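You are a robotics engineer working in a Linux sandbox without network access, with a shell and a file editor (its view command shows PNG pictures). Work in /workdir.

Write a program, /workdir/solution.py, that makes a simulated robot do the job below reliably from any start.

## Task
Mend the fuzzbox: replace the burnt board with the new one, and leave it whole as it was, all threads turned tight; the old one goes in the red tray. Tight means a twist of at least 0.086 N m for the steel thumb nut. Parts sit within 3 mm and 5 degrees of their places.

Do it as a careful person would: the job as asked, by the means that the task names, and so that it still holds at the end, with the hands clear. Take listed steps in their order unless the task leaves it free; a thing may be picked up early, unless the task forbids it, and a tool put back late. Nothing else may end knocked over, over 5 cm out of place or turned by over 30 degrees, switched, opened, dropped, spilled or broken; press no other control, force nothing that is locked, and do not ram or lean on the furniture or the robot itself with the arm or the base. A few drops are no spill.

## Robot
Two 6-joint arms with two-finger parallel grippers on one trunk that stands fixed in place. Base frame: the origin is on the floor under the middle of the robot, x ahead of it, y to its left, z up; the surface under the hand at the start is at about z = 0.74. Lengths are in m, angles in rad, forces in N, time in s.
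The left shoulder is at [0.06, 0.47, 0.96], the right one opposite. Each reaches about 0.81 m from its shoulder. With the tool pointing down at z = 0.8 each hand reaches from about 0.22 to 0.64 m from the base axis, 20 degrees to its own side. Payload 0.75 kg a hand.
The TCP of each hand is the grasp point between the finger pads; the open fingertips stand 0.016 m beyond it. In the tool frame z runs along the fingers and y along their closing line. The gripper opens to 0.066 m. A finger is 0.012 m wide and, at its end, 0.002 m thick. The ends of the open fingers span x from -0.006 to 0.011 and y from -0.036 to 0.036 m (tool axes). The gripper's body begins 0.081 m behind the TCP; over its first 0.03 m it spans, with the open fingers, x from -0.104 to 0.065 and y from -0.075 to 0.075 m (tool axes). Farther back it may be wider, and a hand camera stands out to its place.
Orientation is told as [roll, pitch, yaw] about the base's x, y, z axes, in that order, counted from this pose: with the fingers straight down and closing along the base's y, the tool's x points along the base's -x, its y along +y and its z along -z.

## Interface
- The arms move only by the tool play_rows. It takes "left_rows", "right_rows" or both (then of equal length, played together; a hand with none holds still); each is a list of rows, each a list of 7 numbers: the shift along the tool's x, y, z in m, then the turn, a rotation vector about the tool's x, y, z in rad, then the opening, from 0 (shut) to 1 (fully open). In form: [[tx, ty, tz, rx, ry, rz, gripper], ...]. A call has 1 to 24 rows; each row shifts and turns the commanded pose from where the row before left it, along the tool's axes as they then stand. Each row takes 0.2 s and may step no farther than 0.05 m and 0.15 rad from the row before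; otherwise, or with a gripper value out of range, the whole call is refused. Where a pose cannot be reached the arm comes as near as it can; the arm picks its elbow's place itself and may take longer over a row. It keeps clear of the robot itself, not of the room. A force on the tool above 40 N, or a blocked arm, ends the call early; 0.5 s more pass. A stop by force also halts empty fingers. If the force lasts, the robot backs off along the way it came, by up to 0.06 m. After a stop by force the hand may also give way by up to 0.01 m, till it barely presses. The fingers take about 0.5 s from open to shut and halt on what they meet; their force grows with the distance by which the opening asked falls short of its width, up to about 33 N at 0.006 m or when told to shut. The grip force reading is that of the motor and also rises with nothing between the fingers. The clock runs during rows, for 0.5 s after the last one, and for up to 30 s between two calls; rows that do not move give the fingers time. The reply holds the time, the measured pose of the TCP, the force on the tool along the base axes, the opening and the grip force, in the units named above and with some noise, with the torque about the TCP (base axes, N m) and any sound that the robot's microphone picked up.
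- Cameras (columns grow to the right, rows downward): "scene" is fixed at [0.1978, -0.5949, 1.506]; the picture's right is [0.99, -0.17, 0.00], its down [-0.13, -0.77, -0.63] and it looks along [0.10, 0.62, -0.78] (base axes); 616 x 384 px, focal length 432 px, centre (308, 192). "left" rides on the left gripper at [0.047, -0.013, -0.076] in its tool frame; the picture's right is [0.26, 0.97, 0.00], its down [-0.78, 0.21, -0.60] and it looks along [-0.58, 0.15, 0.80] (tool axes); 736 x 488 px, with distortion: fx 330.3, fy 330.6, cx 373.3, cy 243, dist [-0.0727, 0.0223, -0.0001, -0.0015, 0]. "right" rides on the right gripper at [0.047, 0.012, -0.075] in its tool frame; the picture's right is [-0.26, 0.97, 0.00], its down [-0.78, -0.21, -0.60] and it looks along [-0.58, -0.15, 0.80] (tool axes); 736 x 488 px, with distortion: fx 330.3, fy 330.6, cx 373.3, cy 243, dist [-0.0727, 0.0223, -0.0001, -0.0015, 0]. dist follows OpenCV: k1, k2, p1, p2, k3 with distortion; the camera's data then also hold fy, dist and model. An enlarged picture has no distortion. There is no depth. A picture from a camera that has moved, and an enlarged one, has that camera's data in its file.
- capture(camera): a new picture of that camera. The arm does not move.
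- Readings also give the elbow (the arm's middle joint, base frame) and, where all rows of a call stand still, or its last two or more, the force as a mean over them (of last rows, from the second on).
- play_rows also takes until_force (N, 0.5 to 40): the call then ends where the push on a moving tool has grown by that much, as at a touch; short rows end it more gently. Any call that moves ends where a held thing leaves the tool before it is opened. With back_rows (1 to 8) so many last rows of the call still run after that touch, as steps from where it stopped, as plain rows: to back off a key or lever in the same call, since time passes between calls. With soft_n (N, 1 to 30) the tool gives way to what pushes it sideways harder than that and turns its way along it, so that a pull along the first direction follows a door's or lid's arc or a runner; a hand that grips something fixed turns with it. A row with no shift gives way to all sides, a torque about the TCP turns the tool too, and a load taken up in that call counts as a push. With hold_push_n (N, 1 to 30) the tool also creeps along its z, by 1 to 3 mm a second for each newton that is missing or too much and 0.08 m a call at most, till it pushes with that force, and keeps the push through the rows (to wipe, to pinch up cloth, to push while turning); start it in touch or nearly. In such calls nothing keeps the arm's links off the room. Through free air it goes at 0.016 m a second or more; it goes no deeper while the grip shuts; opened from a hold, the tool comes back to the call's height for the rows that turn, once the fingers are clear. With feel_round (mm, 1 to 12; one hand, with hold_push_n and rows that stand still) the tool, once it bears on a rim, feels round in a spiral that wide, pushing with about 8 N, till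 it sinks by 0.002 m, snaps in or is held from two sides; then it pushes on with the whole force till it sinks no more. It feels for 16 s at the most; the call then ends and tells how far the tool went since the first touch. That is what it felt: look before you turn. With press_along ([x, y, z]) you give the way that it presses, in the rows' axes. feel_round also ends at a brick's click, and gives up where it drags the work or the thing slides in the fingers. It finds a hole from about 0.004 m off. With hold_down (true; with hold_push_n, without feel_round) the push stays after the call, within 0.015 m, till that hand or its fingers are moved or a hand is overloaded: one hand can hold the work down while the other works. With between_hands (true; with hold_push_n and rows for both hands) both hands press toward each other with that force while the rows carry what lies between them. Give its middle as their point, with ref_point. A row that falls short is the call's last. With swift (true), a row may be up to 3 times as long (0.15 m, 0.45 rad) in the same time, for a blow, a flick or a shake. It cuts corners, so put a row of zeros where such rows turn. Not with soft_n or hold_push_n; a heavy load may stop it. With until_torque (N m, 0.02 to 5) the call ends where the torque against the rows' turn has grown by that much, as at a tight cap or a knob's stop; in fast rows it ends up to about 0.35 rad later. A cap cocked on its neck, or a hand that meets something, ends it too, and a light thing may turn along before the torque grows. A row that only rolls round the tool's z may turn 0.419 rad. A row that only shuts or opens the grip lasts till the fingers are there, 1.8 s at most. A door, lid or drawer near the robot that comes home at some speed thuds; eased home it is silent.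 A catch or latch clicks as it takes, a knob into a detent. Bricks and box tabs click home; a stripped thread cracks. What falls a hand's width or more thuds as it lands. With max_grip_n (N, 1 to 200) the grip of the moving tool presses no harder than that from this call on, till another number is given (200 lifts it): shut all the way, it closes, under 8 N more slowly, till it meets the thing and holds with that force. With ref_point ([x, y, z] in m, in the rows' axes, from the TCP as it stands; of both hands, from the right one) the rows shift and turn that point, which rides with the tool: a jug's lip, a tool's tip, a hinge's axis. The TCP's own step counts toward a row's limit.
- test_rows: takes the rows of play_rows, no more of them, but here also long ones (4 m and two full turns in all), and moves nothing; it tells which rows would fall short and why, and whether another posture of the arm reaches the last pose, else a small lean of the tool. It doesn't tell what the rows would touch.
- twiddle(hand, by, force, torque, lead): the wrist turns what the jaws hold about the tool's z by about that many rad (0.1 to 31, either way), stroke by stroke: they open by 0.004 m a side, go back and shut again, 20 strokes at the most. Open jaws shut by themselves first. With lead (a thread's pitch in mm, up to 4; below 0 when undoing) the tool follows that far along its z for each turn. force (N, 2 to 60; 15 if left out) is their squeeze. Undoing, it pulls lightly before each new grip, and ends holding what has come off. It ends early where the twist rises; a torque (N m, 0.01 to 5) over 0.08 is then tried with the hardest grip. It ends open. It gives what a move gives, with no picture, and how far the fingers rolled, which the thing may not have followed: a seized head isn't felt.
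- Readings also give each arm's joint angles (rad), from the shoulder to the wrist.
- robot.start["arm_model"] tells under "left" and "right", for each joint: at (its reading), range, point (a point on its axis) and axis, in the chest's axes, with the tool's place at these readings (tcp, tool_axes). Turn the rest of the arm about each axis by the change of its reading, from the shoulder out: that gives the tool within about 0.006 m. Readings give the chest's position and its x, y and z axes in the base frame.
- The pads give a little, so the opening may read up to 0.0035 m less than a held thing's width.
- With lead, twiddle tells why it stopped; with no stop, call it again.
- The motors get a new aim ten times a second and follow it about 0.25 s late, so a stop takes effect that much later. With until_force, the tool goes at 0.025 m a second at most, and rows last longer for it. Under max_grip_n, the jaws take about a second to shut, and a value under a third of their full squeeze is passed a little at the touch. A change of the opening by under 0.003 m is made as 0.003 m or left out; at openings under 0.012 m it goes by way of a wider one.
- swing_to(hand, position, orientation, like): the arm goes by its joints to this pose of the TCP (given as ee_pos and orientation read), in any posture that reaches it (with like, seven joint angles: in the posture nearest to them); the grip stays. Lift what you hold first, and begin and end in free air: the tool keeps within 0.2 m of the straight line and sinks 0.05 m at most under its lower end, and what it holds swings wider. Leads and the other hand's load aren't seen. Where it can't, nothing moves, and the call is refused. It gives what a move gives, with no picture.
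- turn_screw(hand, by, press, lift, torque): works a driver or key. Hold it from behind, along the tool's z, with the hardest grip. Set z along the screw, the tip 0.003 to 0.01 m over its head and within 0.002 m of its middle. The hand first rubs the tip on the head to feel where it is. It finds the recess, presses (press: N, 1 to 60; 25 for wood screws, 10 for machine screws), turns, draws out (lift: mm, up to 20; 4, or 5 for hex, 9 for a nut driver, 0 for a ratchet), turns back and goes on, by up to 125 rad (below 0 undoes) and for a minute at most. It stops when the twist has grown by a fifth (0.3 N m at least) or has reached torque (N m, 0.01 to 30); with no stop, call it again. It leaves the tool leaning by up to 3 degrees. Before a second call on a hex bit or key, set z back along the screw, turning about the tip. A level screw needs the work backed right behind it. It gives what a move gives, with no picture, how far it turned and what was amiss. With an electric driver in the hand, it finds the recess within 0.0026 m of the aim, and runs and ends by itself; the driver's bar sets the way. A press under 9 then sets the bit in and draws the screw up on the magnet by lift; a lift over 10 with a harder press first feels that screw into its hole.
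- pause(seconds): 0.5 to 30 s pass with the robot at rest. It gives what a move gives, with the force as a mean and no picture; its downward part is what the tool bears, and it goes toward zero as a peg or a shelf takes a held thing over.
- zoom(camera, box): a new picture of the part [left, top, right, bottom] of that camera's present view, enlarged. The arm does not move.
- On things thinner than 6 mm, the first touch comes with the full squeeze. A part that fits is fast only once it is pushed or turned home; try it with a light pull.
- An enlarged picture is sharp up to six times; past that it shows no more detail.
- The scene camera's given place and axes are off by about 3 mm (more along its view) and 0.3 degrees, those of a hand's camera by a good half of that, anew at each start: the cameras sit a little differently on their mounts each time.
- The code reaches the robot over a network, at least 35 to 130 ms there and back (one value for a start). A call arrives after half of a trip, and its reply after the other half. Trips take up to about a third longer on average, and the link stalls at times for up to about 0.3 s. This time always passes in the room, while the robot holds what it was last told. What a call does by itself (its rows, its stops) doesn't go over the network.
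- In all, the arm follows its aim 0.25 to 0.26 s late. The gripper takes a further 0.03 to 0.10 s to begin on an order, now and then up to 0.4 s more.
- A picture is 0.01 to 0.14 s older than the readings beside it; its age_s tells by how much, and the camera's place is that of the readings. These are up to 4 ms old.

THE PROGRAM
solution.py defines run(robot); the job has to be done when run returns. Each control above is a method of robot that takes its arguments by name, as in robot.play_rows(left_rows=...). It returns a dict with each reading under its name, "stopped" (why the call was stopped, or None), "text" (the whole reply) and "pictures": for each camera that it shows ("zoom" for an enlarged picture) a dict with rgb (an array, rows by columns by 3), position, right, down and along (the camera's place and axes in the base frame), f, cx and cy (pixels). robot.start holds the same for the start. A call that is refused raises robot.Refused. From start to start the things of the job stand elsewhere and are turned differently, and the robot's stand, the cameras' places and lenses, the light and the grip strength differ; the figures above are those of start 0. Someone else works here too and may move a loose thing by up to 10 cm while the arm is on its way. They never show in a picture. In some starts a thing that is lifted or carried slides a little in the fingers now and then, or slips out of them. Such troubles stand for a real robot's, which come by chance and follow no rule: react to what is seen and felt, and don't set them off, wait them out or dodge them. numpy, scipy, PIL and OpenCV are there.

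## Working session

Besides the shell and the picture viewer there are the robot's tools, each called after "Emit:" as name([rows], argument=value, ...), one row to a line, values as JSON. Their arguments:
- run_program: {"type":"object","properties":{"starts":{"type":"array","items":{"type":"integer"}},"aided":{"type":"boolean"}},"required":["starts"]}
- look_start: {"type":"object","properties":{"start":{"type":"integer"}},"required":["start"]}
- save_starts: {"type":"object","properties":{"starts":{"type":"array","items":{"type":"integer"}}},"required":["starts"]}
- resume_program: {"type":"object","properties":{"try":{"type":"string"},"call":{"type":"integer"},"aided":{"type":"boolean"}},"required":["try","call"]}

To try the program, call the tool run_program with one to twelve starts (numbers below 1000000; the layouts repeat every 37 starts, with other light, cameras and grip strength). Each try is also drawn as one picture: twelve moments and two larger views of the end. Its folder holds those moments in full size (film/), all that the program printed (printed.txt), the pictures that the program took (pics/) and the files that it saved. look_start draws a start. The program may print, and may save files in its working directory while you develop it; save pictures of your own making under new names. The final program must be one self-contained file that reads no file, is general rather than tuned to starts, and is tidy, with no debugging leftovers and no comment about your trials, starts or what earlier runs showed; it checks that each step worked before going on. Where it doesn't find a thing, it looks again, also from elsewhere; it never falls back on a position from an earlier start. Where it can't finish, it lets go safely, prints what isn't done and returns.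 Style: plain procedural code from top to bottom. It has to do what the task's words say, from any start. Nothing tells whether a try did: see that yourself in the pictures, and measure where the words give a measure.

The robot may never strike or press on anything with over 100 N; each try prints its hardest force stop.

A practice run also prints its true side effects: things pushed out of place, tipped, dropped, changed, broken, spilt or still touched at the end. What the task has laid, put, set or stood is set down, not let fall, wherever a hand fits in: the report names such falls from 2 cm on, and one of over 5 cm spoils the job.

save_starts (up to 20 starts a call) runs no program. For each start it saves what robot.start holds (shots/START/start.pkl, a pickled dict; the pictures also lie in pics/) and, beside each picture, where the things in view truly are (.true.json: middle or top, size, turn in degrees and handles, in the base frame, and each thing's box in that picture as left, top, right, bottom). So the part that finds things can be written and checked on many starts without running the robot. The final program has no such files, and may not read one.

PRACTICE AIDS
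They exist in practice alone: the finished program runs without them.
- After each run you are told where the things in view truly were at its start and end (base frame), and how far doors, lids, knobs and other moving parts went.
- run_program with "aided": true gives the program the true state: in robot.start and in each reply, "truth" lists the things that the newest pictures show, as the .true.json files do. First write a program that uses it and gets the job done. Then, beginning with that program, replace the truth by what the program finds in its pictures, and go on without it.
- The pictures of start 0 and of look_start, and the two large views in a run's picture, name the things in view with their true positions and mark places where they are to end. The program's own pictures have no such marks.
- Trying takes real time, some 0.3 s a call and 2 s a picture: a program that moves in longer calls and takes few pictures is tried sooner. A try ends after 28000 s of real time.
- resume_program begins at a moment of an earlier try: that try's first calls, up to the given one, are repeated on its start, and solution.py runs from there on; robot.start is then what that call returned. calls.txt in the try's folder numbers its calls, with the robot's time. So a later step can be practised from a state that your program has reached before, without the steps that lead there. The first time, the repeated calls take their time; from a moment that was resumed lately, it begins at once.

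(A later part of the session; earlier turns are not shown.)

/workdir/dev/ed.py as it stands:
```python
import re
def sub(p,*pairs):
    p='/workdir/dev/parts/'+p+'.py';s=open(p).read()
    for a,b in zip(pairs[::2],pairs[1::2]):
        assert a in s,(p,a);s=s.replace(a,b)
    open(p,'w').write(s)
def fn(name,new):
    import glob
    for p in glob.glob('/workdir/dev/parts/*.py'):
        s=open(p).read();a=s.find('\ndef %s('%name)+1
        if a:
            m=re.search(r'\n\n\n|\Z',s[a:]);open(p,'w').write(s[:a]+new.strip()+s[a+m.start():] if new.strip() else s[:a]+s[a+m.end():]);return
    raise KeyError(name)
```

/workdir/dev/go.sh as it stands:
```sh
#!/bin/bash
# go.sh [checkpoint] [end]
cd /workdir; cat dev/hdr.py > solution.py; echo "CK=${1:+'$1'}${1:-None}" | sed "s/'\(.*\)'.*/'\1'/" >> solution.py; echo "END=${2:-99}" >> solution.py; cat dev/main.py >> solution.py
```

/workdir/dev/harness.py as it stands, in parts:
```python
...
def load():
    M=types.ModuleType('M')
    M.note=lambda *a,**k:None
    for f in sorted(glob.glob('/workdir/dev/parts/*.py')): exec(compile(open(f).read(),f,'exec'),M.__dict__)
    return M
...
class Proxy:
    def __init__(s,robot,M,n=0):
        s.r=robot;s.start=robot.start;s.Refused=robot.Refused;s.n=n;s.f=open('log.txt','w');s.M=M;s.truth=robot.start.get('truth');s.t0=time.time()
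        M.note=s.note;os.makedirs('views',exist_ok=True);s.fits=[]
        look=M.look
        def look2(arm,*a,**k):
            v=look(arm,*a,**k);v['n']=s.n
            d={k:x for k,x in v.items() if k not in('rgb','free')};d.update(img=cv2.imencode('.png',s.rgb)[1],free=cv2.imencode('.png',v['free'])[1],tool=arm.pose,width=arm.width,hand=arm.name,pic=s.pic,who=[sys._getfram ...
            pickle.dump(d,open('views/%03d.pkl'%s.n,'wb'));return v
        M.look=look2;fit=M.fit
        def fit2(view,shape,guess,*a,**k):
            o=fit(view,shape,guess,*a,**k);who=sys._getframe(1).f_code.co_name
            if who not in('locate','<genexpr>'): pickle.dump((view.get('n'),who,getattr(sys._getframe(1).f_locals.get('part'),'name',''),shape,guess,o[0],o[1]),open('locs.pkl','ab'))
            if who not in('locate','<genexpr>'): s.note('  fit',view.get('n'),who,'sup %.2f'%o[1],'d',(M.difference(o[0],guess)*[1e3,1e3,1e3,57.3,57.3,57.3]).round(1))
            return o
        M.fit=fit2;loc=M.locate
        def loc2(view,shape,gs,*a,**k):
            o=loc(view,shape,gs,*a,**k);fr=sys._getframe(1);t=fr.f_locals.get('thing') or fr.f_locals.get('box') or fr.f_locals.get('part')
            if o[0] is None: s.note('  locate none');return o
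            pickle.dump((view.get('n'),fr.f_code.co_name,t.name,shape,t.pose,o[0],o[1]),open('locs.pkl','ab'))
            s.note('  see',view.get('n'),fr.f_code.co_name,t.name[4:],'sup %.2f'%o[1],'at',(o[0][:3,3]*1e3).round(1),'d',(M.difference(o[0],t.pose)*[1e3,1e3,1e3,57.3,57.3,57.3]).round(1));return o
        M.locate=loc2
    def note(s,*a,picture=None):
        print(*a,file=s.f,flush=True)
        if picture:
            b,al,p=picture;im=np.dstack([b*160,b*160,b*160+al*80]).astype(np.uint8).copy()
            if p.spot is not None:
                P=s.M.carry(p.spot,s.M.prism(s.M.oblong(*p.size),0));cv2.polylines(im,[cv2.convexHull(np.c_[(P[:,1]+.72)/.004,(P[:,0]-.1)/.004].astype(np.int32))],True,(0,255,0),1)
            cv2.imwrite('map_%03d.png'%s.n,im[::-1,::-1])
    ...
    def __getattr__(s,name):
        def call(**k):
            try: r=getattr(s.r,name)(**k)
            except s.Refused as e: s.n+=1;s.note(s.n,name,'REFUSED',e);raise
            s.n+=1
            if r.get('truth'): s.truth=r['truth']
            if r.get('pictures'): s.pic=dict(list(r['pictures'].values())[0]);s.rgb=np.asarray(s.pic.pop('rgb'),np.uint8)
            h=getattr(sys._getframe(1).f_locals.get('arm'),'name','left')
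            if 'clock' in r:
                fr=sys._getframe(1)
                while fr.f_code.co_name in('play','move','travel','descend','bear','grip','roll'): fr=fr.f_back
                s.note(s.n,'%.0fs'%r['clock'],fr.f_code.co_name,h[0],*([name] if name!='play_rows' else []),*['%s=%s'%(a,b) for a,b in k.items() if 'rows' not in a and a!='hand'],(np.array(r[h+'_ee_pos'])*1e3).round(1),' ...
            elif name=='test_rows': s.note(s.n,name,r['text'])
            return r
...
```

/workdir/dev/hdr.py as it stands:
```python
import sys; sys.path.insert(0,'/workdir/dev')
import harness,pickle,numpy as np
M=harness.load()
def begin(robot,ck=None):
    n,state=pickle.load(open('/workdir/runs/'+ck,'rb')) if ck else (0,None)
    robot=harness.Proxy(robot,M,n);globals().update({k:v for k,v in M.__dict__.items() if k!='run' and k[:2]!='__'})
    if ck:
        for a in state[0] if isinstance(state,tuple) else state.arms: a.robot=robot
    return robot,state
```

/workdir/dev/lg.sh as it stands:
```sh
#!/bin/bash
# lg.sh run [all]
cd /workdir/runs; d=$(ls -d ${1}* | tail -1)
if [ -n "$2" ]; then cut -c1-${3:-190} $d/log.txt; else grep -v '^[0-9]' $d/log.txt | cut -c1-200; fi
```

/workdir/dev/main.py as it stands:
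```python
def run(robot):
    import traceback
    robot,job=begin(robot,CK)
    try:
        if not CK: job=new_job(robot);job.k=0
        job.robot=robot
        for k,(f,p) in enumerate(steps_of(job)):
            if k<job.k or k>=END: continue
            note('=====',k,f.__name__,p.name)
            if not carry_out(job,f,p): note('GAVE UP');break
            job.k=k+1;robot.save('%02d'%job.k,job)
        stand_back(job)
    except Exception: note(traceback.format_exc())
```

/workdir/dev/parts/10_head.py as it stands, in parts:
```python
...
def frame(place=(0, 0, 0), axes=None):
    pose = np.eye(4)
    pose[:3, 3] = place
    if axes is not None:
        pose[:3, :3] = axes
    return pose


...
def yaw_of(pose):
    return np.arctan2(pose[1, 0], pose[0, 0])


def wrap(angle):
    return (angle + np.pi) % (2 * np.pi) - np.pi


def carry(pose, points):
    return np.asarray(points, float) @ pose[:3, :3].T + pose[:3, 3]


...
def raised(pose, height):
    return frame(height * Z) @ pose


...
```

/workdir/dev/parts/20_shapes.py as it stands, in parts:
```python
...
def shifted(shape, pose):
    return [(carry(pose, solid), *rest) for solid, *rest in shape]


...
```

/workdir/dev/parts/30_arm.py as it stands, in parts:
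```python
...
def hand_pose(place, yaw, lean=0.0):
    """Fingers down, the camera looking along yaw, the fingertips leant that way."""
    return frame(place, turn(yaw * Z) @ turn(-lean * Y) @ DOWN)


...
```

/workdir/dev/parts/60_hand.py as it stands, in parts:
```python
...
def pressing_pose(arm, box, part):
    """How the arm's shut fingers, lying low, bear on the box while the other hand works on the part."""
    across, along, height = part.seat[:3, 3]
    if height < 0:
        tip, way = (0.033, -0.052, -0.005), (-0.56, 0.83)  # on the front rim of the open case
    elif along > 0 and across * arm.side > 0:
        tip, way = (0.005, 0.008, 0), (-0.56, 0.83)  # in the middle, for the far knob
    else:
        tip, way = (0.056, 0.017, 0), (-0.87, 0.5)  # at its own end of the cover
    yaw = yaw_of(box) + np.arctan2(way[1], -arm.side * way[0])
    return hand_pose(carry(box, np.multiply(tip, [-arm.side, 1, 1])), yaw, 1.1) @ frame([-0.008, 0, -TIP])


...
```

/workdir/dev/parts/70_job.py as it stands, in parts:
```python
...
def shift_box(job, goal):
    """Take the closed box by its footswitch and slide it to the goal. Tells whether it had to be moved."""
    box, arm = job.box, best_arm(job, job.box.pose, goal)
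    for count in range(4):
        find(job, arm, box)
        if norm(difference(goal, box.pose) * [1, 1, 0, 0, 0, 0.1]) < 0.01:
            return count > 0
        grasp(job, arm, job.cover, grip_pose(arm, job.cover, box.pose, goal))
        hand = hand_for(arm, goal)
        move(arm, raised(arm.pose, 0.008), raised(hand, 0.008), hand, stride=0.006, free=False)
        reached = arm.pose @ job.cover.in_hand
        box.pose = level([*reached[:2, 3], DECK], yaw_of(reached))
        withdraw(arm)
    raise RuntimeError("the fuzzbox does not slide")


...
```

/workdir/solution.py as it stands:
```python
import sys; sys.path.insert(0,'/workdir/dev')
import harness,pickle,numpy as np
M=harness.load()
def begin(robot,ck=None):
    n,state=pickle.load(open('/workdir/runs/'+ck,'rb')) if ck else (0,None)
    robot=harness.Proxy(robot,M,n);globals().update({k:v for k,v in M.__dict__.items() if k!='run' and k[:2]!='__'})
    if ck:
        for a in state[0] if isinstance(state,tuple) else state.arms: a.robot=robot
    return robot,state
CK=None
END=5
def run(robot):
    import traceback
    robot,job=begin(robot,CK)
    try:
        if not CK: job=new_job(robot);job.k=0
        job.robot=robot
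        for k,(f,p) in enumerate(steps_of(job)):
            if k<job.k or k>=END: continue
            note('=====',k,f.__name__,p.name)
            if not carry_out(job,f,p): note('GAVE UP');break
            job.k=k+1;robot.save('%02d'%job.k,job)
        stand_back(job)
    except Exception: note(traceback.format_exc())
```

```bash
cd /workdir; dev/lg.sh 033_start22 | grep -v 'calibrate fuzz' | cut -c1-130 | head -90; dev/lg.sh 033_start22 all 130| sed -n '/===== 1 /,/===== 2 /p' | grep -A3 shift_box | head -24
```

```text
===== 0 get_bearings the fuzzbox
  see 4 scan fuzzbox sup 0.95 at [379.5 133.2 783. ] d [-10.5 103.2  -0.   -0.9   2.6 -78.8]
calib left 7 0.95 [ -0.    0.8  -4.  -31.  -31.2 -19.5   0.    0.    0.   -1.9   0.4   0.9  -0.2  -0.7   0. ] [0.3997 0.1256 0.783
calib right 7 1.67 [ -6.3  -9.4   2.   60.   -8.3 -19.9  16.7  -1.8   1.5   1.2   1.8   0.1   0.7   1.   -0.2] [0.3995 0.1257 0.78
  see 53 scan new board sup 0.96 at [274.5 358.7 744.4] d [-125.   -47.     0.4   -0.1   -0.5  -64.7]
  see 56 glimpse new board sup 0.97 at [274.9 359.5 744. ] d [ 0.4  0.8 -0.  -0.   0.1 -0. ]
  see 61 scan red tray sup 0.82 at [ 322.3 -125.2  740.5] d [-77.3  29.1   0.5   2.4   3.8  76.2]
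  see 64 glimpse red tray sup 0.74 at [ 323.4 -125.2  736.4] d [ 1.1 -0.  -3.6 -0.1 -0.   0.2]
  see 64 glimpse red tray sup 0.74 at [ 323.4 -125.2  736.4] d [ 1.1 -0.  -3.6 -0.1 -0.   0.2]
===== 1 draw_up_box the fuzzbox
  see 69 glimpse fuzzbox sup 0.86 at [399.7 125.7 783. ] d [ 0.1 -0.  -0.  -0.  -0.   0. ]
  see 72 glimpse fuzzbox sup 0.86 at [400.1 125.7 783.1] d [ 0.4  0.   0.1  0.1 -0.2  0.1]
  see 84 glimpse fuzzbox sup 0.10 at [399.5  85.2 783.7] d [ 0.5  1.4  0.7  0.   0.  -0.5]
  see 84 glimpse fuzzbox sup 0.70 at [399.   96.1 782.9] d [ 0.  12.2 -0.1 -0.2  0.  19.5]
  see 87 glimpse fuzzbox sup 0.87 at [399.3  96.  783.3] d [ 0.3 -0.   0.4  0.1 -0.3  0.4]
  see 99 glimpse fuzzbox sup 0.09 at [398.3  82.8 783.6] d [ 0.6  1.2  0.6  0.  -0.  -0.2]
  see 99 glimpse fuzzbox sup 0.27 at [398.   95.5 783.8] d [ 0.4 13.9  0.8 -0.   0.  15.8]
  see 102 glimpse fuzzbox sup 0.19 at [398.2  82.8 783. ] d [ 0.5  1.2 -0.  -0.   0.  -1. ]
  see 102 glimpse fuzzbox sup 0.22 at [398.1  88.8 783.5] d [ 0.4  7.1  0.5 -0.   0.  10.8]
  see 105 scan fuzzbox sup 0.95 at [397.5  92.9 783. ] d [-0.2 11.2 -0.   0.1  0.  19.1]
  see 108 glimpse fuzzbox sup 0.87 at [397.9  92.9 783.2] d [ 0.4  0.   0.2 -0.  -0.  -0.1]
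  see 111 glimpse fuzzbox sup 0.89 at [398.2  93.2 783. ] d [ 0.3  0.3 -0.1  0.1 -0.3  0.1]
  see 123 glimpse fuzzbox sup 0.10 at [397.   83.4 783.9] d [ 0.8  1.8  0.9 -0.  -0.   0.9]
  see 123 glimpse fuzzbox sup 0.74 at [396.7  92.5 783.2] d [ 0.5 10.9  0.2 -0.2  0.  17.5]
  see 126 glimpse fuzzbox sup 0.88 at [396.6  92.5 783. ] d [-0.1  0.  -0.2  0.1 -0.2  0.3]
TROUBLE draw_up_box the fuzzbox does not slide
  see 140 glimpse fuzzbox sup 0.10 at [398.1  81.4 783. ] d [ 0.5  0.6  0.  -0.   0.   0.3]
  see 140 glimpse fuzzbox sup 0.86 at [398.   89.2 782.8] d [ 0.4  8.5 -0.2  0.  -0.  15.1]
  see 143 glimpse fuzzbox sup 0.89 at [398.3  89.6 783.1] d [ 0.3  0.4  0.2  0.1 -0.2  0.1]
  see 155 glimpse fuzzbox sup 0.34 at [397.7  82.9 783.5] d [0.7 5.2 0.5 0.  0.1 9.5]
  see 155 glimpse fuzzbox sup 0.85 at [397.7  83.5 783.1] d [ 0.7  5.8  0.1  0.   0.1 10.4]
  see 158 glimpse fuzzbox sup 0.90 at [397.8  83.7 783.1] d [ 0.1  0.2  0.1  0.2 -0.2  0.1]
  see 170 glimpse fuzzbox sup 0.85 at [396.8  84.8 783.1] d [ 1.1  4.8  0.1 -0.   0.   8.9]
  see 173 glimpse fuzzbox sup 0.88 at [396.6  84.9 783.2] d [-0.2  0.1  0.1  0.1 -0.2  0.1]
  see 185 glimpse fuzzbox sup 0.85 at [395.9  80.6 782.9] d [ 0.9  3.4 -0.1 -0.   0.   5.6]
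  see 188 glimpse fuzzbox sup 0.88 at [395.9  80.9 783.1] d [-0.   0.3  0.2  0.1 -0.2  0.1]
TROUBLE draw_up_box the fuzzbox does not slide
  see 202 glimpse fuzzbox sup 0.86 at [394.8  78.5 783. ] d [ 0.3  1.4  0.  -0.   0.   2.9]
spot the cover 0.021231290351106005 [0.42  0.428 0.743]
===== 2 take_off_knob the left knob
spot the left knob 0.03113557229501844 [0.364 0.24  0.74 ]
  see 223 glimpse fuzzbox sup 0.85 at [395.1  78.8 782.8] d [ 0.3  0.3 -0.2 -0.  -0.  -0. ]
  see 234 glimpse fuzzbox sup 0.74 at [395.2  78.8 782.3] d [ 0.2  0.1 -0.4 -0.  -0.1 -0. ]
  see 234 glimpse fuzzbox sup 0.74 at [394.9  79.2 783.2] d [-0.1  0.4  0.5  0.1 -0.1  0.1]
pulled the left knob 12 True
  fit 250 check_hold sup 0.31 d [-0.2  0.2 -0.1  0.   0.   0. ]
down the left knob [ 0.1  0.1  0.1  1.3 -0.6 54.7]
===== 3 take_off_knob the right knob
spot the right knob 0.02836118579935018 [0.292 0.208 0.74 ]
  see 268 glimpse fuzzbox sup 0.85 at [395.   78.8 782.9] d [-0.3 -0.   0.6 -0.  -0.   0.1]
  see 279 glimpse fuzzbox sup 0.85 at [395.4  79.2 783. ] d [ 0.4  0.4  0.2  0.1 -0.  -0.1]
pulled the right knob 12 True
  fit 295 check_hold sup 0.48 d [-0.3 -0.   0.2 -0.  -0.1  0. ]
down the right knob [  0.4  -2.3   0.2  -6.7  -0.1 -84.3]
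===== 4 take_off_nut the left nut
spot the left nut 0.026947942469352164 [0.436 0.276 0.74 ]
  see 313 glimpse fuzzbox sup 0.84 at [394.9  78.7 783.1] d [-0.5 -0.4  0.1  0.  -0.   0.1]
  see 316 glimpse fuzzbox sup 0.92 at [394.5  78.8 783.2] d [-0.4  0.1  0.   0.  -0.  -0. ]
  see 324 glimpse fuzzbox sup 0.89 at [394.9  78.2 783.2] d [ 0.4 -0.6 -0.   0.1 -0.1  0. ]
   wind [-0.4 -0.7  0.6  0.2  0.7  0.3] 0.0
  see 332 glimpse fuzzbox sup 0.90 at [394.6  77.6 783. ] d [-0.3 -0.6 -0.2 -0.  -0.1  0.1]
   wind [-0.7 -0.  -0.6  0.6  1.8  4.3] 0.7
  see 340 glimpse fuzzbox sup 0.88 at [394.5  76.7 783.4] d [-0.1 -0.9  0.3  0.  -0.1  0.4]
   wind [-0.4  0.3  0.6 -1.5  0.9 -1.5] 1.4
  see 348 glimpse fuzzbox sup 0.88 at [394.6  76.3 783.3] d [ 0.1 -0.5 -0.1  0.1 -0.2 -0.3]
   wind [-1.2 -0.2 -0.9 -3.3  1.7  4.2] 2.1
  see 359 glimpse fuzzbox sup 0.87 at [394.3  76.2 782.9] d [-0.3 -0.1 -0.3  0.  -0.2  0.1]
   wind [-0.8  0.6  0.4  1.4  3.2 -1.4] 2.8
  see 370 glimpse fuzzbox sup 0.87 at [394.4  76.1 782.9] d [ 0.1 -0.1 -0.1  0.1 -0.2 -0. ]
   wind [ 0.4  0.2  1.2 -2.1 -0.3  2.3] 3.5
  see 380 glimpse fuzzbox sup 0.84 at [394.4  76.2 783.1] d [ 0.   0.1  0.3  0.  -0.1 -0.1]
   wind [ 0.5 -0.2  0.6 -3.5 -3.2  2.4] 4.2
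  see 391 glimpse fuzzbox sup 0.83 at [394.4  76.2 782.9] d [-0.  -0.  -0.3  0.1 -0.1  0. ]
   wind [-0.8  0.1 -0.5  6.6  7.1 -1.8] 4.9
  fit 398 check_hold sup 0.79 d [-0.9  0.1 -0.5  0.  -0.1 -0. ]
  fit 398 comes_off sup 0.88 d [ 0.1 -0.  -0.   0.3 -0.   0.1]
free? 10.839865970326933 10.668739619045354
  fit 402 check_hold sup 0.76 d [ 0.1 -0.1 -0.5 -0.  -0.3 -0. ]
down the left nut [  -0.7   -0.2    0.5    2.3    1.4 1913.6]
78 111s shift_box l [360.1  87.  802.7] F [-7 11  7] Tz 0.12 w 12.1/33
79 112s let_go l [359.9  87.  802.6] F [ 6 -8  0] Tz 0.03 w 12.1/33
80 113s let_go l [359.9  87.7 802.7] F [ 2 -4 -2] Tz -0.02 w 25.9/0
81 115s withdraw l [357.8  89.8 837.2] F [-1  1 -5] Tz 0.04 w 25.9/0
--
93 130s shift_box l [359.   85.8 804.9] F [-6  9  8] Tz 0.15 w 12.1/33
94 132s let_go l [358.8  85.8 804.9] F [-4  3 -3] Tz 0.06 w 12.1/33
95 132s let_go l [358.3  86.9 805.2] F [-3  3 -1] Tz 0.02 w 26.1/0
96 134s withdraw l [356.9  87.9 838.8] F [-1  2 -4] Tz -0.02 w 26.1/0
--
117 163s shift_box l [357.3  84.6 804.7] F [-6  9 10] Tz 0.18 w 12.1/33
118 164s let_go l [357.1  84.6 804.7] F [ 2 -3  1] Tz -0.04 w 12.1/33
119 165s let_go l [357.4  84.9 804.7] F [ 2 -3  0] Tz -0.02 w 25.9/0
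120 166s withdraw l [356.1  85.8 837.6] F [-2  1 -4] Tz -0.03 w 25.9/0
--
132 182s shift_box l [358.9  85.3 802.9] F [0 3 9] Tz 0.19 w 12.1/33
133 183s let_go l [358.7  85.3 802.9] F [ 0  2 -3] Tz -0.02 w 12.1/32
134 184s let_go l [358.1  85.3 803.1] F [-1  0 -2] Tz 0.05 w 26.1/0
135 186s withdraw l [357.   85.5 836.9] F [-1  1 -5] Tz -0.02 w 26.1/0
--
149 205s shift_box l [358.1  80.9 805.4] F [ 0 -1 10] Tz 0.18 w 12.2/33
150 206s let_go l [357.9  80.8 805.4] F [-4  5 -2] Tz 0.03 w 12.2/33
151 207s let_go l [357.7  81.7 805.4] F [-4  4  0] Tz 0.03 w 26.3/0
152 209s withdraw l [357.5  81.3 839.6] F [-1  1 -4] Tz -0.02 w 26.3/0
```

```bash
cd /workdir; for s in 0 26; do dev/lg.sh 033_start$s | grep -v 'calibrate fuzz' | sed -n '/===== 1 /,$p' | cut -c1-112 | sed 's/glimpse fuzzbox//' | uniq -w 10; done
```

```text
===== 1 draw_up_box the fuzzbox
  see 69  sup 0.91 at [325.6  20.5 782.9] d [ 0.2  0.1 -0.1 -0.1 -0.1  0. ]
  see 72  sup 0.88 at [325.3  20.3 783.4] d [-0.3 -0.2  0.4 -0.  -0.1  0. ]
  see 84  sup 0.13 at [374.1  24.2 783.8] d [ 1.   2.6  0.8 -0.   0.   2.4]
  see 87  sup 0.86 at [373.8  29.6 783. ] d [-0.5 -0.1  0.2 -0.  -0.   0. ]
  see 99  sup 0.87 at [380.7  26.1 782.7] d [ 0.7  2.7 -0.3 -0.  -0.1  4.9]
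  see 102  sup 0.87 at [380.5  26.  782.9] d [-0.2 -0.1  0.2  0.  -0.1 -0. ]
  see 114  sup 0.86 at [378.4  26.5 782.6] d [ 0.3  1.2 -0.4 -0.1 -0.   1.5]
calib left 7 1.2 [ -0.    6.6  -5.5 -23.8 -29.1 -29.9   0.   -0.    0.9  -0.5   0.9   0.7  -2.    2.7  -0.1] [0.
calib right 7 1.1 [ -0.1  -4.4  -1.7  16.9 -12.7  81.1   8.4   0.5  -1.6   0.6  -0.4   0.5  -1.5   2.4   0.1] [0
spot the cover 0.017845279578481702 [0.444 0.4   0.743]
===== 2 take_off_knob the left knob
spot the left knob 0.031410068089483996 [0.352 0.196 0.74 ]
  see 181  sup 0.87 at [378.8  25.8 782.7] d [ 0.2 -0.3  0.1 -0.1  0.   0.1]
  see 192  sup 0.77 at [378.9  26.6 782.1] d [ 0.1  0.8 -0.6 -0.   0.  -0.1]
pulled the left knob 10 True
  fit 207 check_hold sup 0.51 d [-0.3 -0.   0.3 -0.  -0.1  0. ]
down the left knob [ 0.6 -0.2 -0.6 -1.2 -2.8 10.3]
===== 3 take_off_knob the right knob
spot the right knob 0.02985682328865561 [ 0.36  -0.124  0.74 ]
  see 227  sup 0.89 at [378.7  25.9 782.7] d [-0.2 -0.6  0.6 -0.  -0.1  0. ]
  see 238  sup 0.77 at [378.7  26.1 782.7] d [ 0.1  0.1 -0.   0.1 -0.1  0.1]
pulled the right knob 10 True
  fit 253 check_hold sup 0.52 d [ 0.  -0.   0.2 -0.   0.2 -0. ]
down the right knob [  -0.1    0.3   -0.1    1.2    1.  -169.4]
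===== 4 take_off_nut the left nut
spot the left nut 0.029860090789307465 [0.284 0.172 0.74 ]
  see 273  sup 0.86 at [378.7  26.  782.7] d [-0.  -0.1  0.  -0.  -0.  -0. ]
  see 276  sup 0.94 at [378.6  26.1 782.5] d [-0.1  0.2 -0.2 -0.1 -0.  -0.2]
  see 284  sup 0.86 at [378.2  25.8 782.4] d [-0.4 -0.4 -0.1 -0.1  0.   0.1]
   wind [ 0.3 -1.   0.9 -2.7 -2.7 -2.5] 0.0
  see 295  sup 0.89 at [377.9  25.2 782.7] d [-0.3 -0.5  0.4 -0.1 -0.   0.2]
   wind [-0.1  1.  -0.1  3.1  3.8  5.8] 0.7
  see 303  sup 0.87 at [378.2  25.9 782.4] d [ 0.3  0.7 -0.3 -0.1 -0.  -0.2]
   wind [-0.2  0.1 -0.6  1.5  0.2 -3.3] 1.4
  see 313  sup 0.87 at [378.1  26.1 782.6] d [-0.1  0.1  0.2 -0.1  0.   0. ]
   wind [-0.4  0.  -0.5  0.1 -0.9  2.5] 2.1
  see 321  sup 0.86 at [378.   25.8 782.6] d [-0.1 -0.3  0.  -0.1 -0.   0. ]
   wind [-0.   0.4  1.6  1.2  1.2  1.2] 2.8
  see 332  sup 0.85 at [378.1  25.8 782.5] d [ 0.1  0.  -0.1 -0.1  0.  -0.1]
   wind [ 0.5 -0.4 -1.  -3.2 -1.5 -4.9] 3.5
  see 340  sup 0.87 at [378.1  25.8 782.6] d [ 0.1 -0.1  0.1 -0.1  0.   0. ]
   wind [ 0.1 -0.5  0.6  1.9 -0.5 -0.3] 4.2
  see 350  sup 0.85 at [377.9  25.5 782.5] d [-0.3 -0.3 -0.1 -0.1  0.   0.1]
   wind [ 0.3  0.4 -0.5 -1.5 -0.7  0.9] 4.9
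  fit 358 check_hold sup 0.63 d [-1.   0.   0.1  0.   0.2  0. ]
free? 11.980454103541426 12.033127769588647
  fit 362 check_hold sup 0.67 d [-0.1  0.   0.3  0.   0.3  0. ]
down the left nut [   0.7   -1.5   -1.3   -4.9    6.1 1580.5]
===== 1 draw_up_box the fuzzbox
  see 69  sup 0.80 at [481.6  81.5 783.1] d [-0.2  0.2  0.1 -0.  -0.   0. ]
  see 72  sup 0.85 at [481.8  81.  783.4] d [ 0.2 -0.4  0.3 -0.1 -0.1  0. ]
  see 84  sup 0.86 at [415.6  56.1 783.3] d [ 0.6  1.5  0.3 -0.1  0.1  3.3]
  see 87  sup 0.87 at [415.8  55.9 783.4] d [ 0.2 -0.2  0.1 -0.1 -0.1 -0. ]
  see 99  sup 0.86 at [407.5  52.  783.1] d [ 1.1  2.1  0.1 -0.1  0.   3.3]
  see 102  sup 0.84 at [407.7  51.5 783.4] d [ 0.1 -0.5  0.3 -0.1 -0.1  0. ]
  see 114  sup 0.87 at [406.1  51.5 783.1] d [ 0.6  1.2  0.1 -0.1  0.1  2. ]
calib left 7 1.21 [  0.    1.9  -0.3 -24.8  -3.9  38.9   0.   -0.    0.5  -0.7  -0.9   0.6   0.1  -0.2   0.1] [0
calib right 7 0.91 [  2.1   2.3  -6.   -4.2  15.1 -49.8   5.2   2.2   0.2  -0.6  -1.1   0.5  -1.9   0.6   0.1] [
spot the cover 0.026438824754159818 [0.416 0.252 0.743]
===== 2 take_off_knob the left knob
spot the left knob 0.02345227040994726 [0.344 0.396 0.74 ]
  see 181  sup 0.85 at [406.3  51.7 783.1] d [-0.2  0.1  0.  -0.   0.   0. ]
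  see 192  sup 0.71 at [406.5  52.  782.7] d [ 0.3  0.3 -0.4 -0.  -0.  -0.1]
pulled the left knob 12 True
  fit 208 check_hold sup 0.56 d [ 0.  -0.   0.7  0.   0.1  0. ]
down the left knob [  1.2  -0.   -1.   -2.1  -4.2 450.7]
===== 3 take_off_knob the right knob
spot the right knob 0.017402729145031843 [0.348 0.472 0.74 ]
  see 226  sup 0.88 at [406.4  51.5 783.4] d [-0.1 -0.6  0.6  0.1  0.   0.2]
  see 237  sup 0.74 at [406.7  51.8 783.4] d [ 0.3  0.3  0.1  0.  -0.  -0.1]
pulled the right knob 6 True
  fit 250 check_hold sup 0.50 d [ 0.2 -0.   0.6  0.   0.2 -0. ]
down the right knob [  1.9  -0.2  -1.2  -3.   -8.2 626.7]
===== 4 take_off_nut the left nut
spot the left nut 0.013067196687786147 [0.42  0.516 0.74 ]
  see 268  sup 0.87 at [406.4  51.5 783.3] d [-0.4 -0.3 -0.1  0.1 -0.1  0. ]
  see 271  sup 0.95 at [406.3  51.9 782.7] d [-0.1  0.3 -0.6 -0.  -0.1 -0.1]
  see 279  sup 0.90 at [406.1  51.4 783.2] d [-0.2 -0.4  0.5 -0.1 -0.1  0.2]
   wind [-0.6  0.2  1.   0.8  1.1 -4.8] 0.0
  see 290  sup 0.85 at [406.1  51.3 783.1] d [-0.  -0.1 -0.1 -0.1 -0.1  0. ]
   wind [ 0.6 -0.5 -0.9  2.4 -1.8  0.1] 0.7
  see 298  sup 0.86 at [406.2  50.8 783.1] d [ 0.1 -0.5  0.  -0.1 -0.1  0.1]
   wind [-0.1  0.3  0.2  1.9  4.4  0. ] 1.4
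  see 306  sup 0.86 at [404.9  50.6 783. ] d [-1.3 -0.2 -0.1 -0.2 -0.1  0.7]
   wind [ 0.  -0.6 -1.1  0.6 -2.4 -1.9] 2.1
  see 314  sup 0.84 at [405.   50.3 783.3] d [ 0.1 -0.3  0.2 -0.2 -0.1  0.4]
   wind [-0.9  0.1  0.7  1.5  2.4  0.6] 2.8
  see 323  sup 0.83 at [405.1  50.  783.1] d [ 0.1 -0.3 -0.1 -0.2 -0.1  0. ]
   wind [-0.6  0.9 -0.4  1.7  1.1 -2.6] 3.5
  see 333  sup 0.84 at [404.9  50.8 783.5] d [-0.2  0.9  0.4 -0.2 -0.1  0.2]
   wind [-0.5 -0.1  1.4 -0.1  0.5 -0.4] 4.2
  see 344  sup 0.85 at [405.2  50.4 783.4] d [ 0.3 -0.4 -0.1 -0.1  0.1  0.1]
   wind [-0.6 -0.  -0.8  1.1  2.9  0.8] 4.9
  fit 351 check_hold sup 0.74 d [-0.9 -0.4 -0.2 -0.  -0.1  0. ]
free? 10.245539314356456 10.452634552303053
  fit 355 check_hold sup 0.64 d [-0.2 -0.  -0.   0.   0.2 -0. ]
down the left nut [   2.5   -0.3   -0.8   -7.    -6.  2464.7]
```

```bash
cd /workdir/dev; cat > /tmp/e.py <<'E'
import sys;sys.path.insert(0,'/workdir/dev')
from ed import *
sub('70_job','raised(arm.pose, 0.008), raised(hand, 0.008), hand','raised(arm.pose, 0.018), raised(hand, 0.018), hand','by its footswitch and slide it to the goal','by its footswitch, just clear of the table, to the goal','does not slide','does not follow the hand')
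sub('60_hand','''    yaw = yaw_of(box) + np.arctan2(way[1], -arm.side * way[0])
    return hand_pose(carry(box, np.multiply(tip, [-arm.side, 1, 1])), yaw, 1.1) @ frame([-0.008, 0, -TIP])''',
'''    place = carry(box, np.multiply(tip, [-arm.side, 1, 1]))
    inward = -arm.side * wrap(yaw_of(box) + np.arctan2(way[1], -arm.side * way[0]))
    inward = max(inward, (0.41 - place[0]) / 0.075)  # keeps the wrist off the robot's stand
    return hand_pose(place, -arm.side * inward, 1.1) @ frame([-0.008, 0, -TIP])''')
sub('20_shapes','*rest) for solid, *rest in','*facts) for solid, *facts in')
s=open('harness.py').read()
s=s.replace("            if r.get('truth'): s.truth=r['truth']\n","""            if r.get('truth'):
                s.truth=r['truth']
                for t in s.truth:
                    if 'centre' in t and not any(k in t['name'] for k in('plug','lead','mat')):
                        L=s.known.setdefault(t['name'],[]);c=np.array(t['centre'])
                        if c[2]<0.775 and all(np.linalg.norm(c-o)>0.006 for o in L): L.append(c);s.note('   truth',t['name'],t['centre'],t.get('yaw'),t.get('tilt'))
""").replace("s.fits=[]","s.fits=[];s.known={}")
open('harness.py','w').write(s)
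E
python3 /tmp/e.py; ./go.sh "" 2
```

```text
(no output)
```

Emit:
run_program(starts=[22,32], aided=true)

```text
start 22: the program ran to its end; ended at 196 s after 140 calls; force stops 0; side effects: none; picture: runs/034_start22/film.png
truly, at the start (base frame, m): fuzzbox case middle [0.387, 0.12, 0.769], turned -80.0 degrees; fuzzbox cover middle [0.387, 0.12, 0.793], turned -80.0 degrees; new board middle [0.266, 0.356, 0.756], turned -65.0 degrees; steel thumb nut middle [0.364, 0.174, 0.789], turned -80.0 degrees; steel thumb nut middle [0.383, 0.062, 0.789], turned -80.0 degrees; cream pedal knob middle [0.421, 0.15, 0.793], turned -80.0 degrees; cream pedal knob middle [0.429, 0.103, 0.793], turned -80.0 degrees; red tray top [0.309, -0.131, 0.744], turned -104.0 degrees; red tray middle [0.309, -0.131, 0.752], turned -104.0 degrees; blue spares tray middle [0.266, 0.356, 0.746], turned -65.0 degrees; fuzzbox leaflet middle [0.604, 0.14, 0.873], turned -93.0 degrees; red patch lead middle [0.642, 0.48, 0.748]; red plug middle [0.621, 0.586, 0.751], turned 0.0 degrees; yellow patch lead middle [0.641, -0.21, 0.748]; grey cable mat middle [0.68, 0.505, 0.742], turned -90.0 degrees; red plug middle [0.661, 0.586, 0.751], turned 0.0 degrees
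truly, at the end (base frame, m): fuzzbox case middle [0.38, 0.074, 0.769], turned -98.0 degrees; fuzzbox cover middle [0.38, 0.074, 0.793], turned -98.0 degrees; new board middle [0.266, 0.356, 0.756], turned -65.0 degrees; steel thumb nut middle [0.374, 0.133, 0.789], turned -98.0 degrees; steel thumb nut middle [0.358, 0.02, 0.789], turned -98.0 degrees; cream pedal knob middle [0.421, 0.093, 0.793], turned -98.0 degrees; cream pedal knob middle [0.414, 0.045, 0.793], turned -98.0 degrees; red tray top [0.309, -0.131, 0.744], turned -104.0 degrees; blue spares tray middle [0.266, 0.356, 0.746], turned -65.0 degrees; red tray middle [0.309, -0.131, 0.752], turned -104.0 degrees; yellow plug middle [0.621, -0.316, 0.751], turned 0.0 degrees; fuzzbox leaflet middle [0.604, 0.14, 0.873], turned -93.0 degrees; red patch lead middle [0.642, 0.48, 0.748]; yellow plug middle [0.661, -0.316, 0.751], turned 0.0 degrees; red plug middle [0.621, 0.586, 0.751], turned 0.0 degrees

start 32: the program ran to its end; ended at 191 s after 140 calls; force stops 0; side effects: none; picture: runs/034_start32/film.png
truly, at the start (base frame, m): fuzzbox case middle [0.323, 0.05, 0.769], turned -52.0 degrees; fuzzbox cover middle [0.323, 0.05, 0.793], turned -52.0 degrees; new board middle [0.372, 0.397, 0.756], turned -85.0 degrees; steel thumb nut middle [0.277, 0.086, 0.789], turned -52.0 degrees; steel thumb nut middle [0.348, -0.003, 0.789], turned -52.0 degrees; cream pedal knob middle [0.338, 0.093, 0.793], turned -52.0 degrees; cream pedal knob middle [0.368, 0.055, 0.793], turned -52.0 degrees; red tray top [0.316, -0.175, 0.744], turned -91.0 degrees; red tray middle [0.316, -0.175, 0.752], turned -91.0 degrees; blue spares tray middle [0.372, 0.397, 0.746], turned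 -85.0 degrees; fuzzbox leaflet middle [0.591, 0.08, 0.873], turned -91.0 degrees; red patch lead middle [0.642, 0.43, 0.748]; red plug middle [0.621, 0.536, 0.751], turned 0.0 degrees; grey cable mat middle [0.68, 0.455, 0.742], turned -90.0 degrees; yellow patch lead middle [0.641, -0.26, 0.748]; red plug middle [0.661, 0.536, 0.751], turned 0.0 degrees
truly, at the end (base frame, m): fuzzbox case middle [0.379, 0.042, 0.769], turned -99.0 degrees; fuzzbox cover middle [0.379, 0.042, 0.793], turned -99.0 degrees; new board middle [0.372, 0.397, 0.756], turned -85.0 degrees; steel thumb nut middle [0.374, 0.1, 0.789], turned -99.0 degrees; steel thumb nut middle [0.356, -0.012, 0.789], turned -99.0 degrees; cream pedal knob middle [0.42, 0.059, 0.793], turned -99.0 degrees; cream pedal knob middle [0.412, 0.012, 0.793], turned -99.0 degrees; red tray top [0.316, -0.175, 0.744], turned -91.0 degrees; blue spares tray middle [0.372, 0.397, 0.746], turned -85.0 degrees; red tray middle [0.316, -0.175, 0.752], turned -91.0 degrees; yellow plug middle [0.621, -0.366, 0.751], turned 0.0 degrees; red patch lead middle [0.642, 0.43, 0.748]; red plug middle [0.621, 0.536, 0.751], turned 0.0 degrees; yellow plug middle [0.661, -0.366, 0.751], turned 0.0 degrees; yellow patch lead middle [0.641, -0.26, 0.748]; fuzzbox leaflet middle [0.591, 0.08, 0.873], turned -91.0 degrees
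```

```bash
cd /workdir; for s in 22 32; do dev/lg.sh 034_start$s | grep -v 'calibrate fuzz' | sed -n '/===== 1 /,$p' | cut -c1-112 | sed 's/glimpse fuzzbox//' ; done
```

```text
===== 1 draw_up_box the fuzzbox
  see 69  sup 0.86 at [399.8 125.3 783.1] d [ 0.2 -0.1  0.1 -0.  -0.   0.1]
  see 72  sup 0.86 at [400.  125.4 783.1] d [ 0.1  0.1  0.1  0.1 -0.2  0.1]
   truth fuzzbox case [0.38, 0.074, 0.769] -98.0 0
  see 84  sup 0.87 at [392.9  79.5 783. ] d [ 0.2  0.3 -0.  -0.   0.   0. ]
calib left 7 1.27 [ -0.    2.1  -8.9 -30.9 -28.2 -18.    0.   -0.   -0.8  -2.    0.2   0.6  -0.4   0.1   0. ] [0
calib right 7 1.17 [ -6.7 -12.7   3.7  59.2  -4.6 -21.   17.8  -1.2   0.1   1.4   1.5  -0.3  -1.2   0.1  -0.1] [
spot the cover 0.021216093672541757 [0.42  0.428 0.743]
===== 1 draw_up_box the fuzzbox
  see 69  sup 0.87 at [325.   56.1 782.9] d [-0.1  0.2 -0.1 -0.1 -0.   0. ]
  see 72  sup 0.85 at [325.3  56.1 783.3] d [ 0.4 -0.   0.3  0.  -0.2  0.1]
   truth fuzzbox case [0.379, 0.042, 0.769] -99.0 0
  see 84  sup 0.84 at [380.4  49.  782.5] d [ 0.9  0.4 -0.5  0.   0.  -1.2]
calib left 7 2.06 [ -0.    8.3   2.3 -56.   22.8  14.6   0.   -0.    2.3  -0.5   0.7   0.   -1.2   2.5  -0.1] [0
calib right 7 1.66 [  30.8   11.9    0.6 -116.7  -24.5   -8.8   -5.1   11.9    2.7    1.6    1.3   -1.4    1.4  
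spot the cover 0.030527325246720898 [0.312 0.232 0.743]
```

```bash
cd /workdir; dev/go.sh
```

```text
(no output)
```

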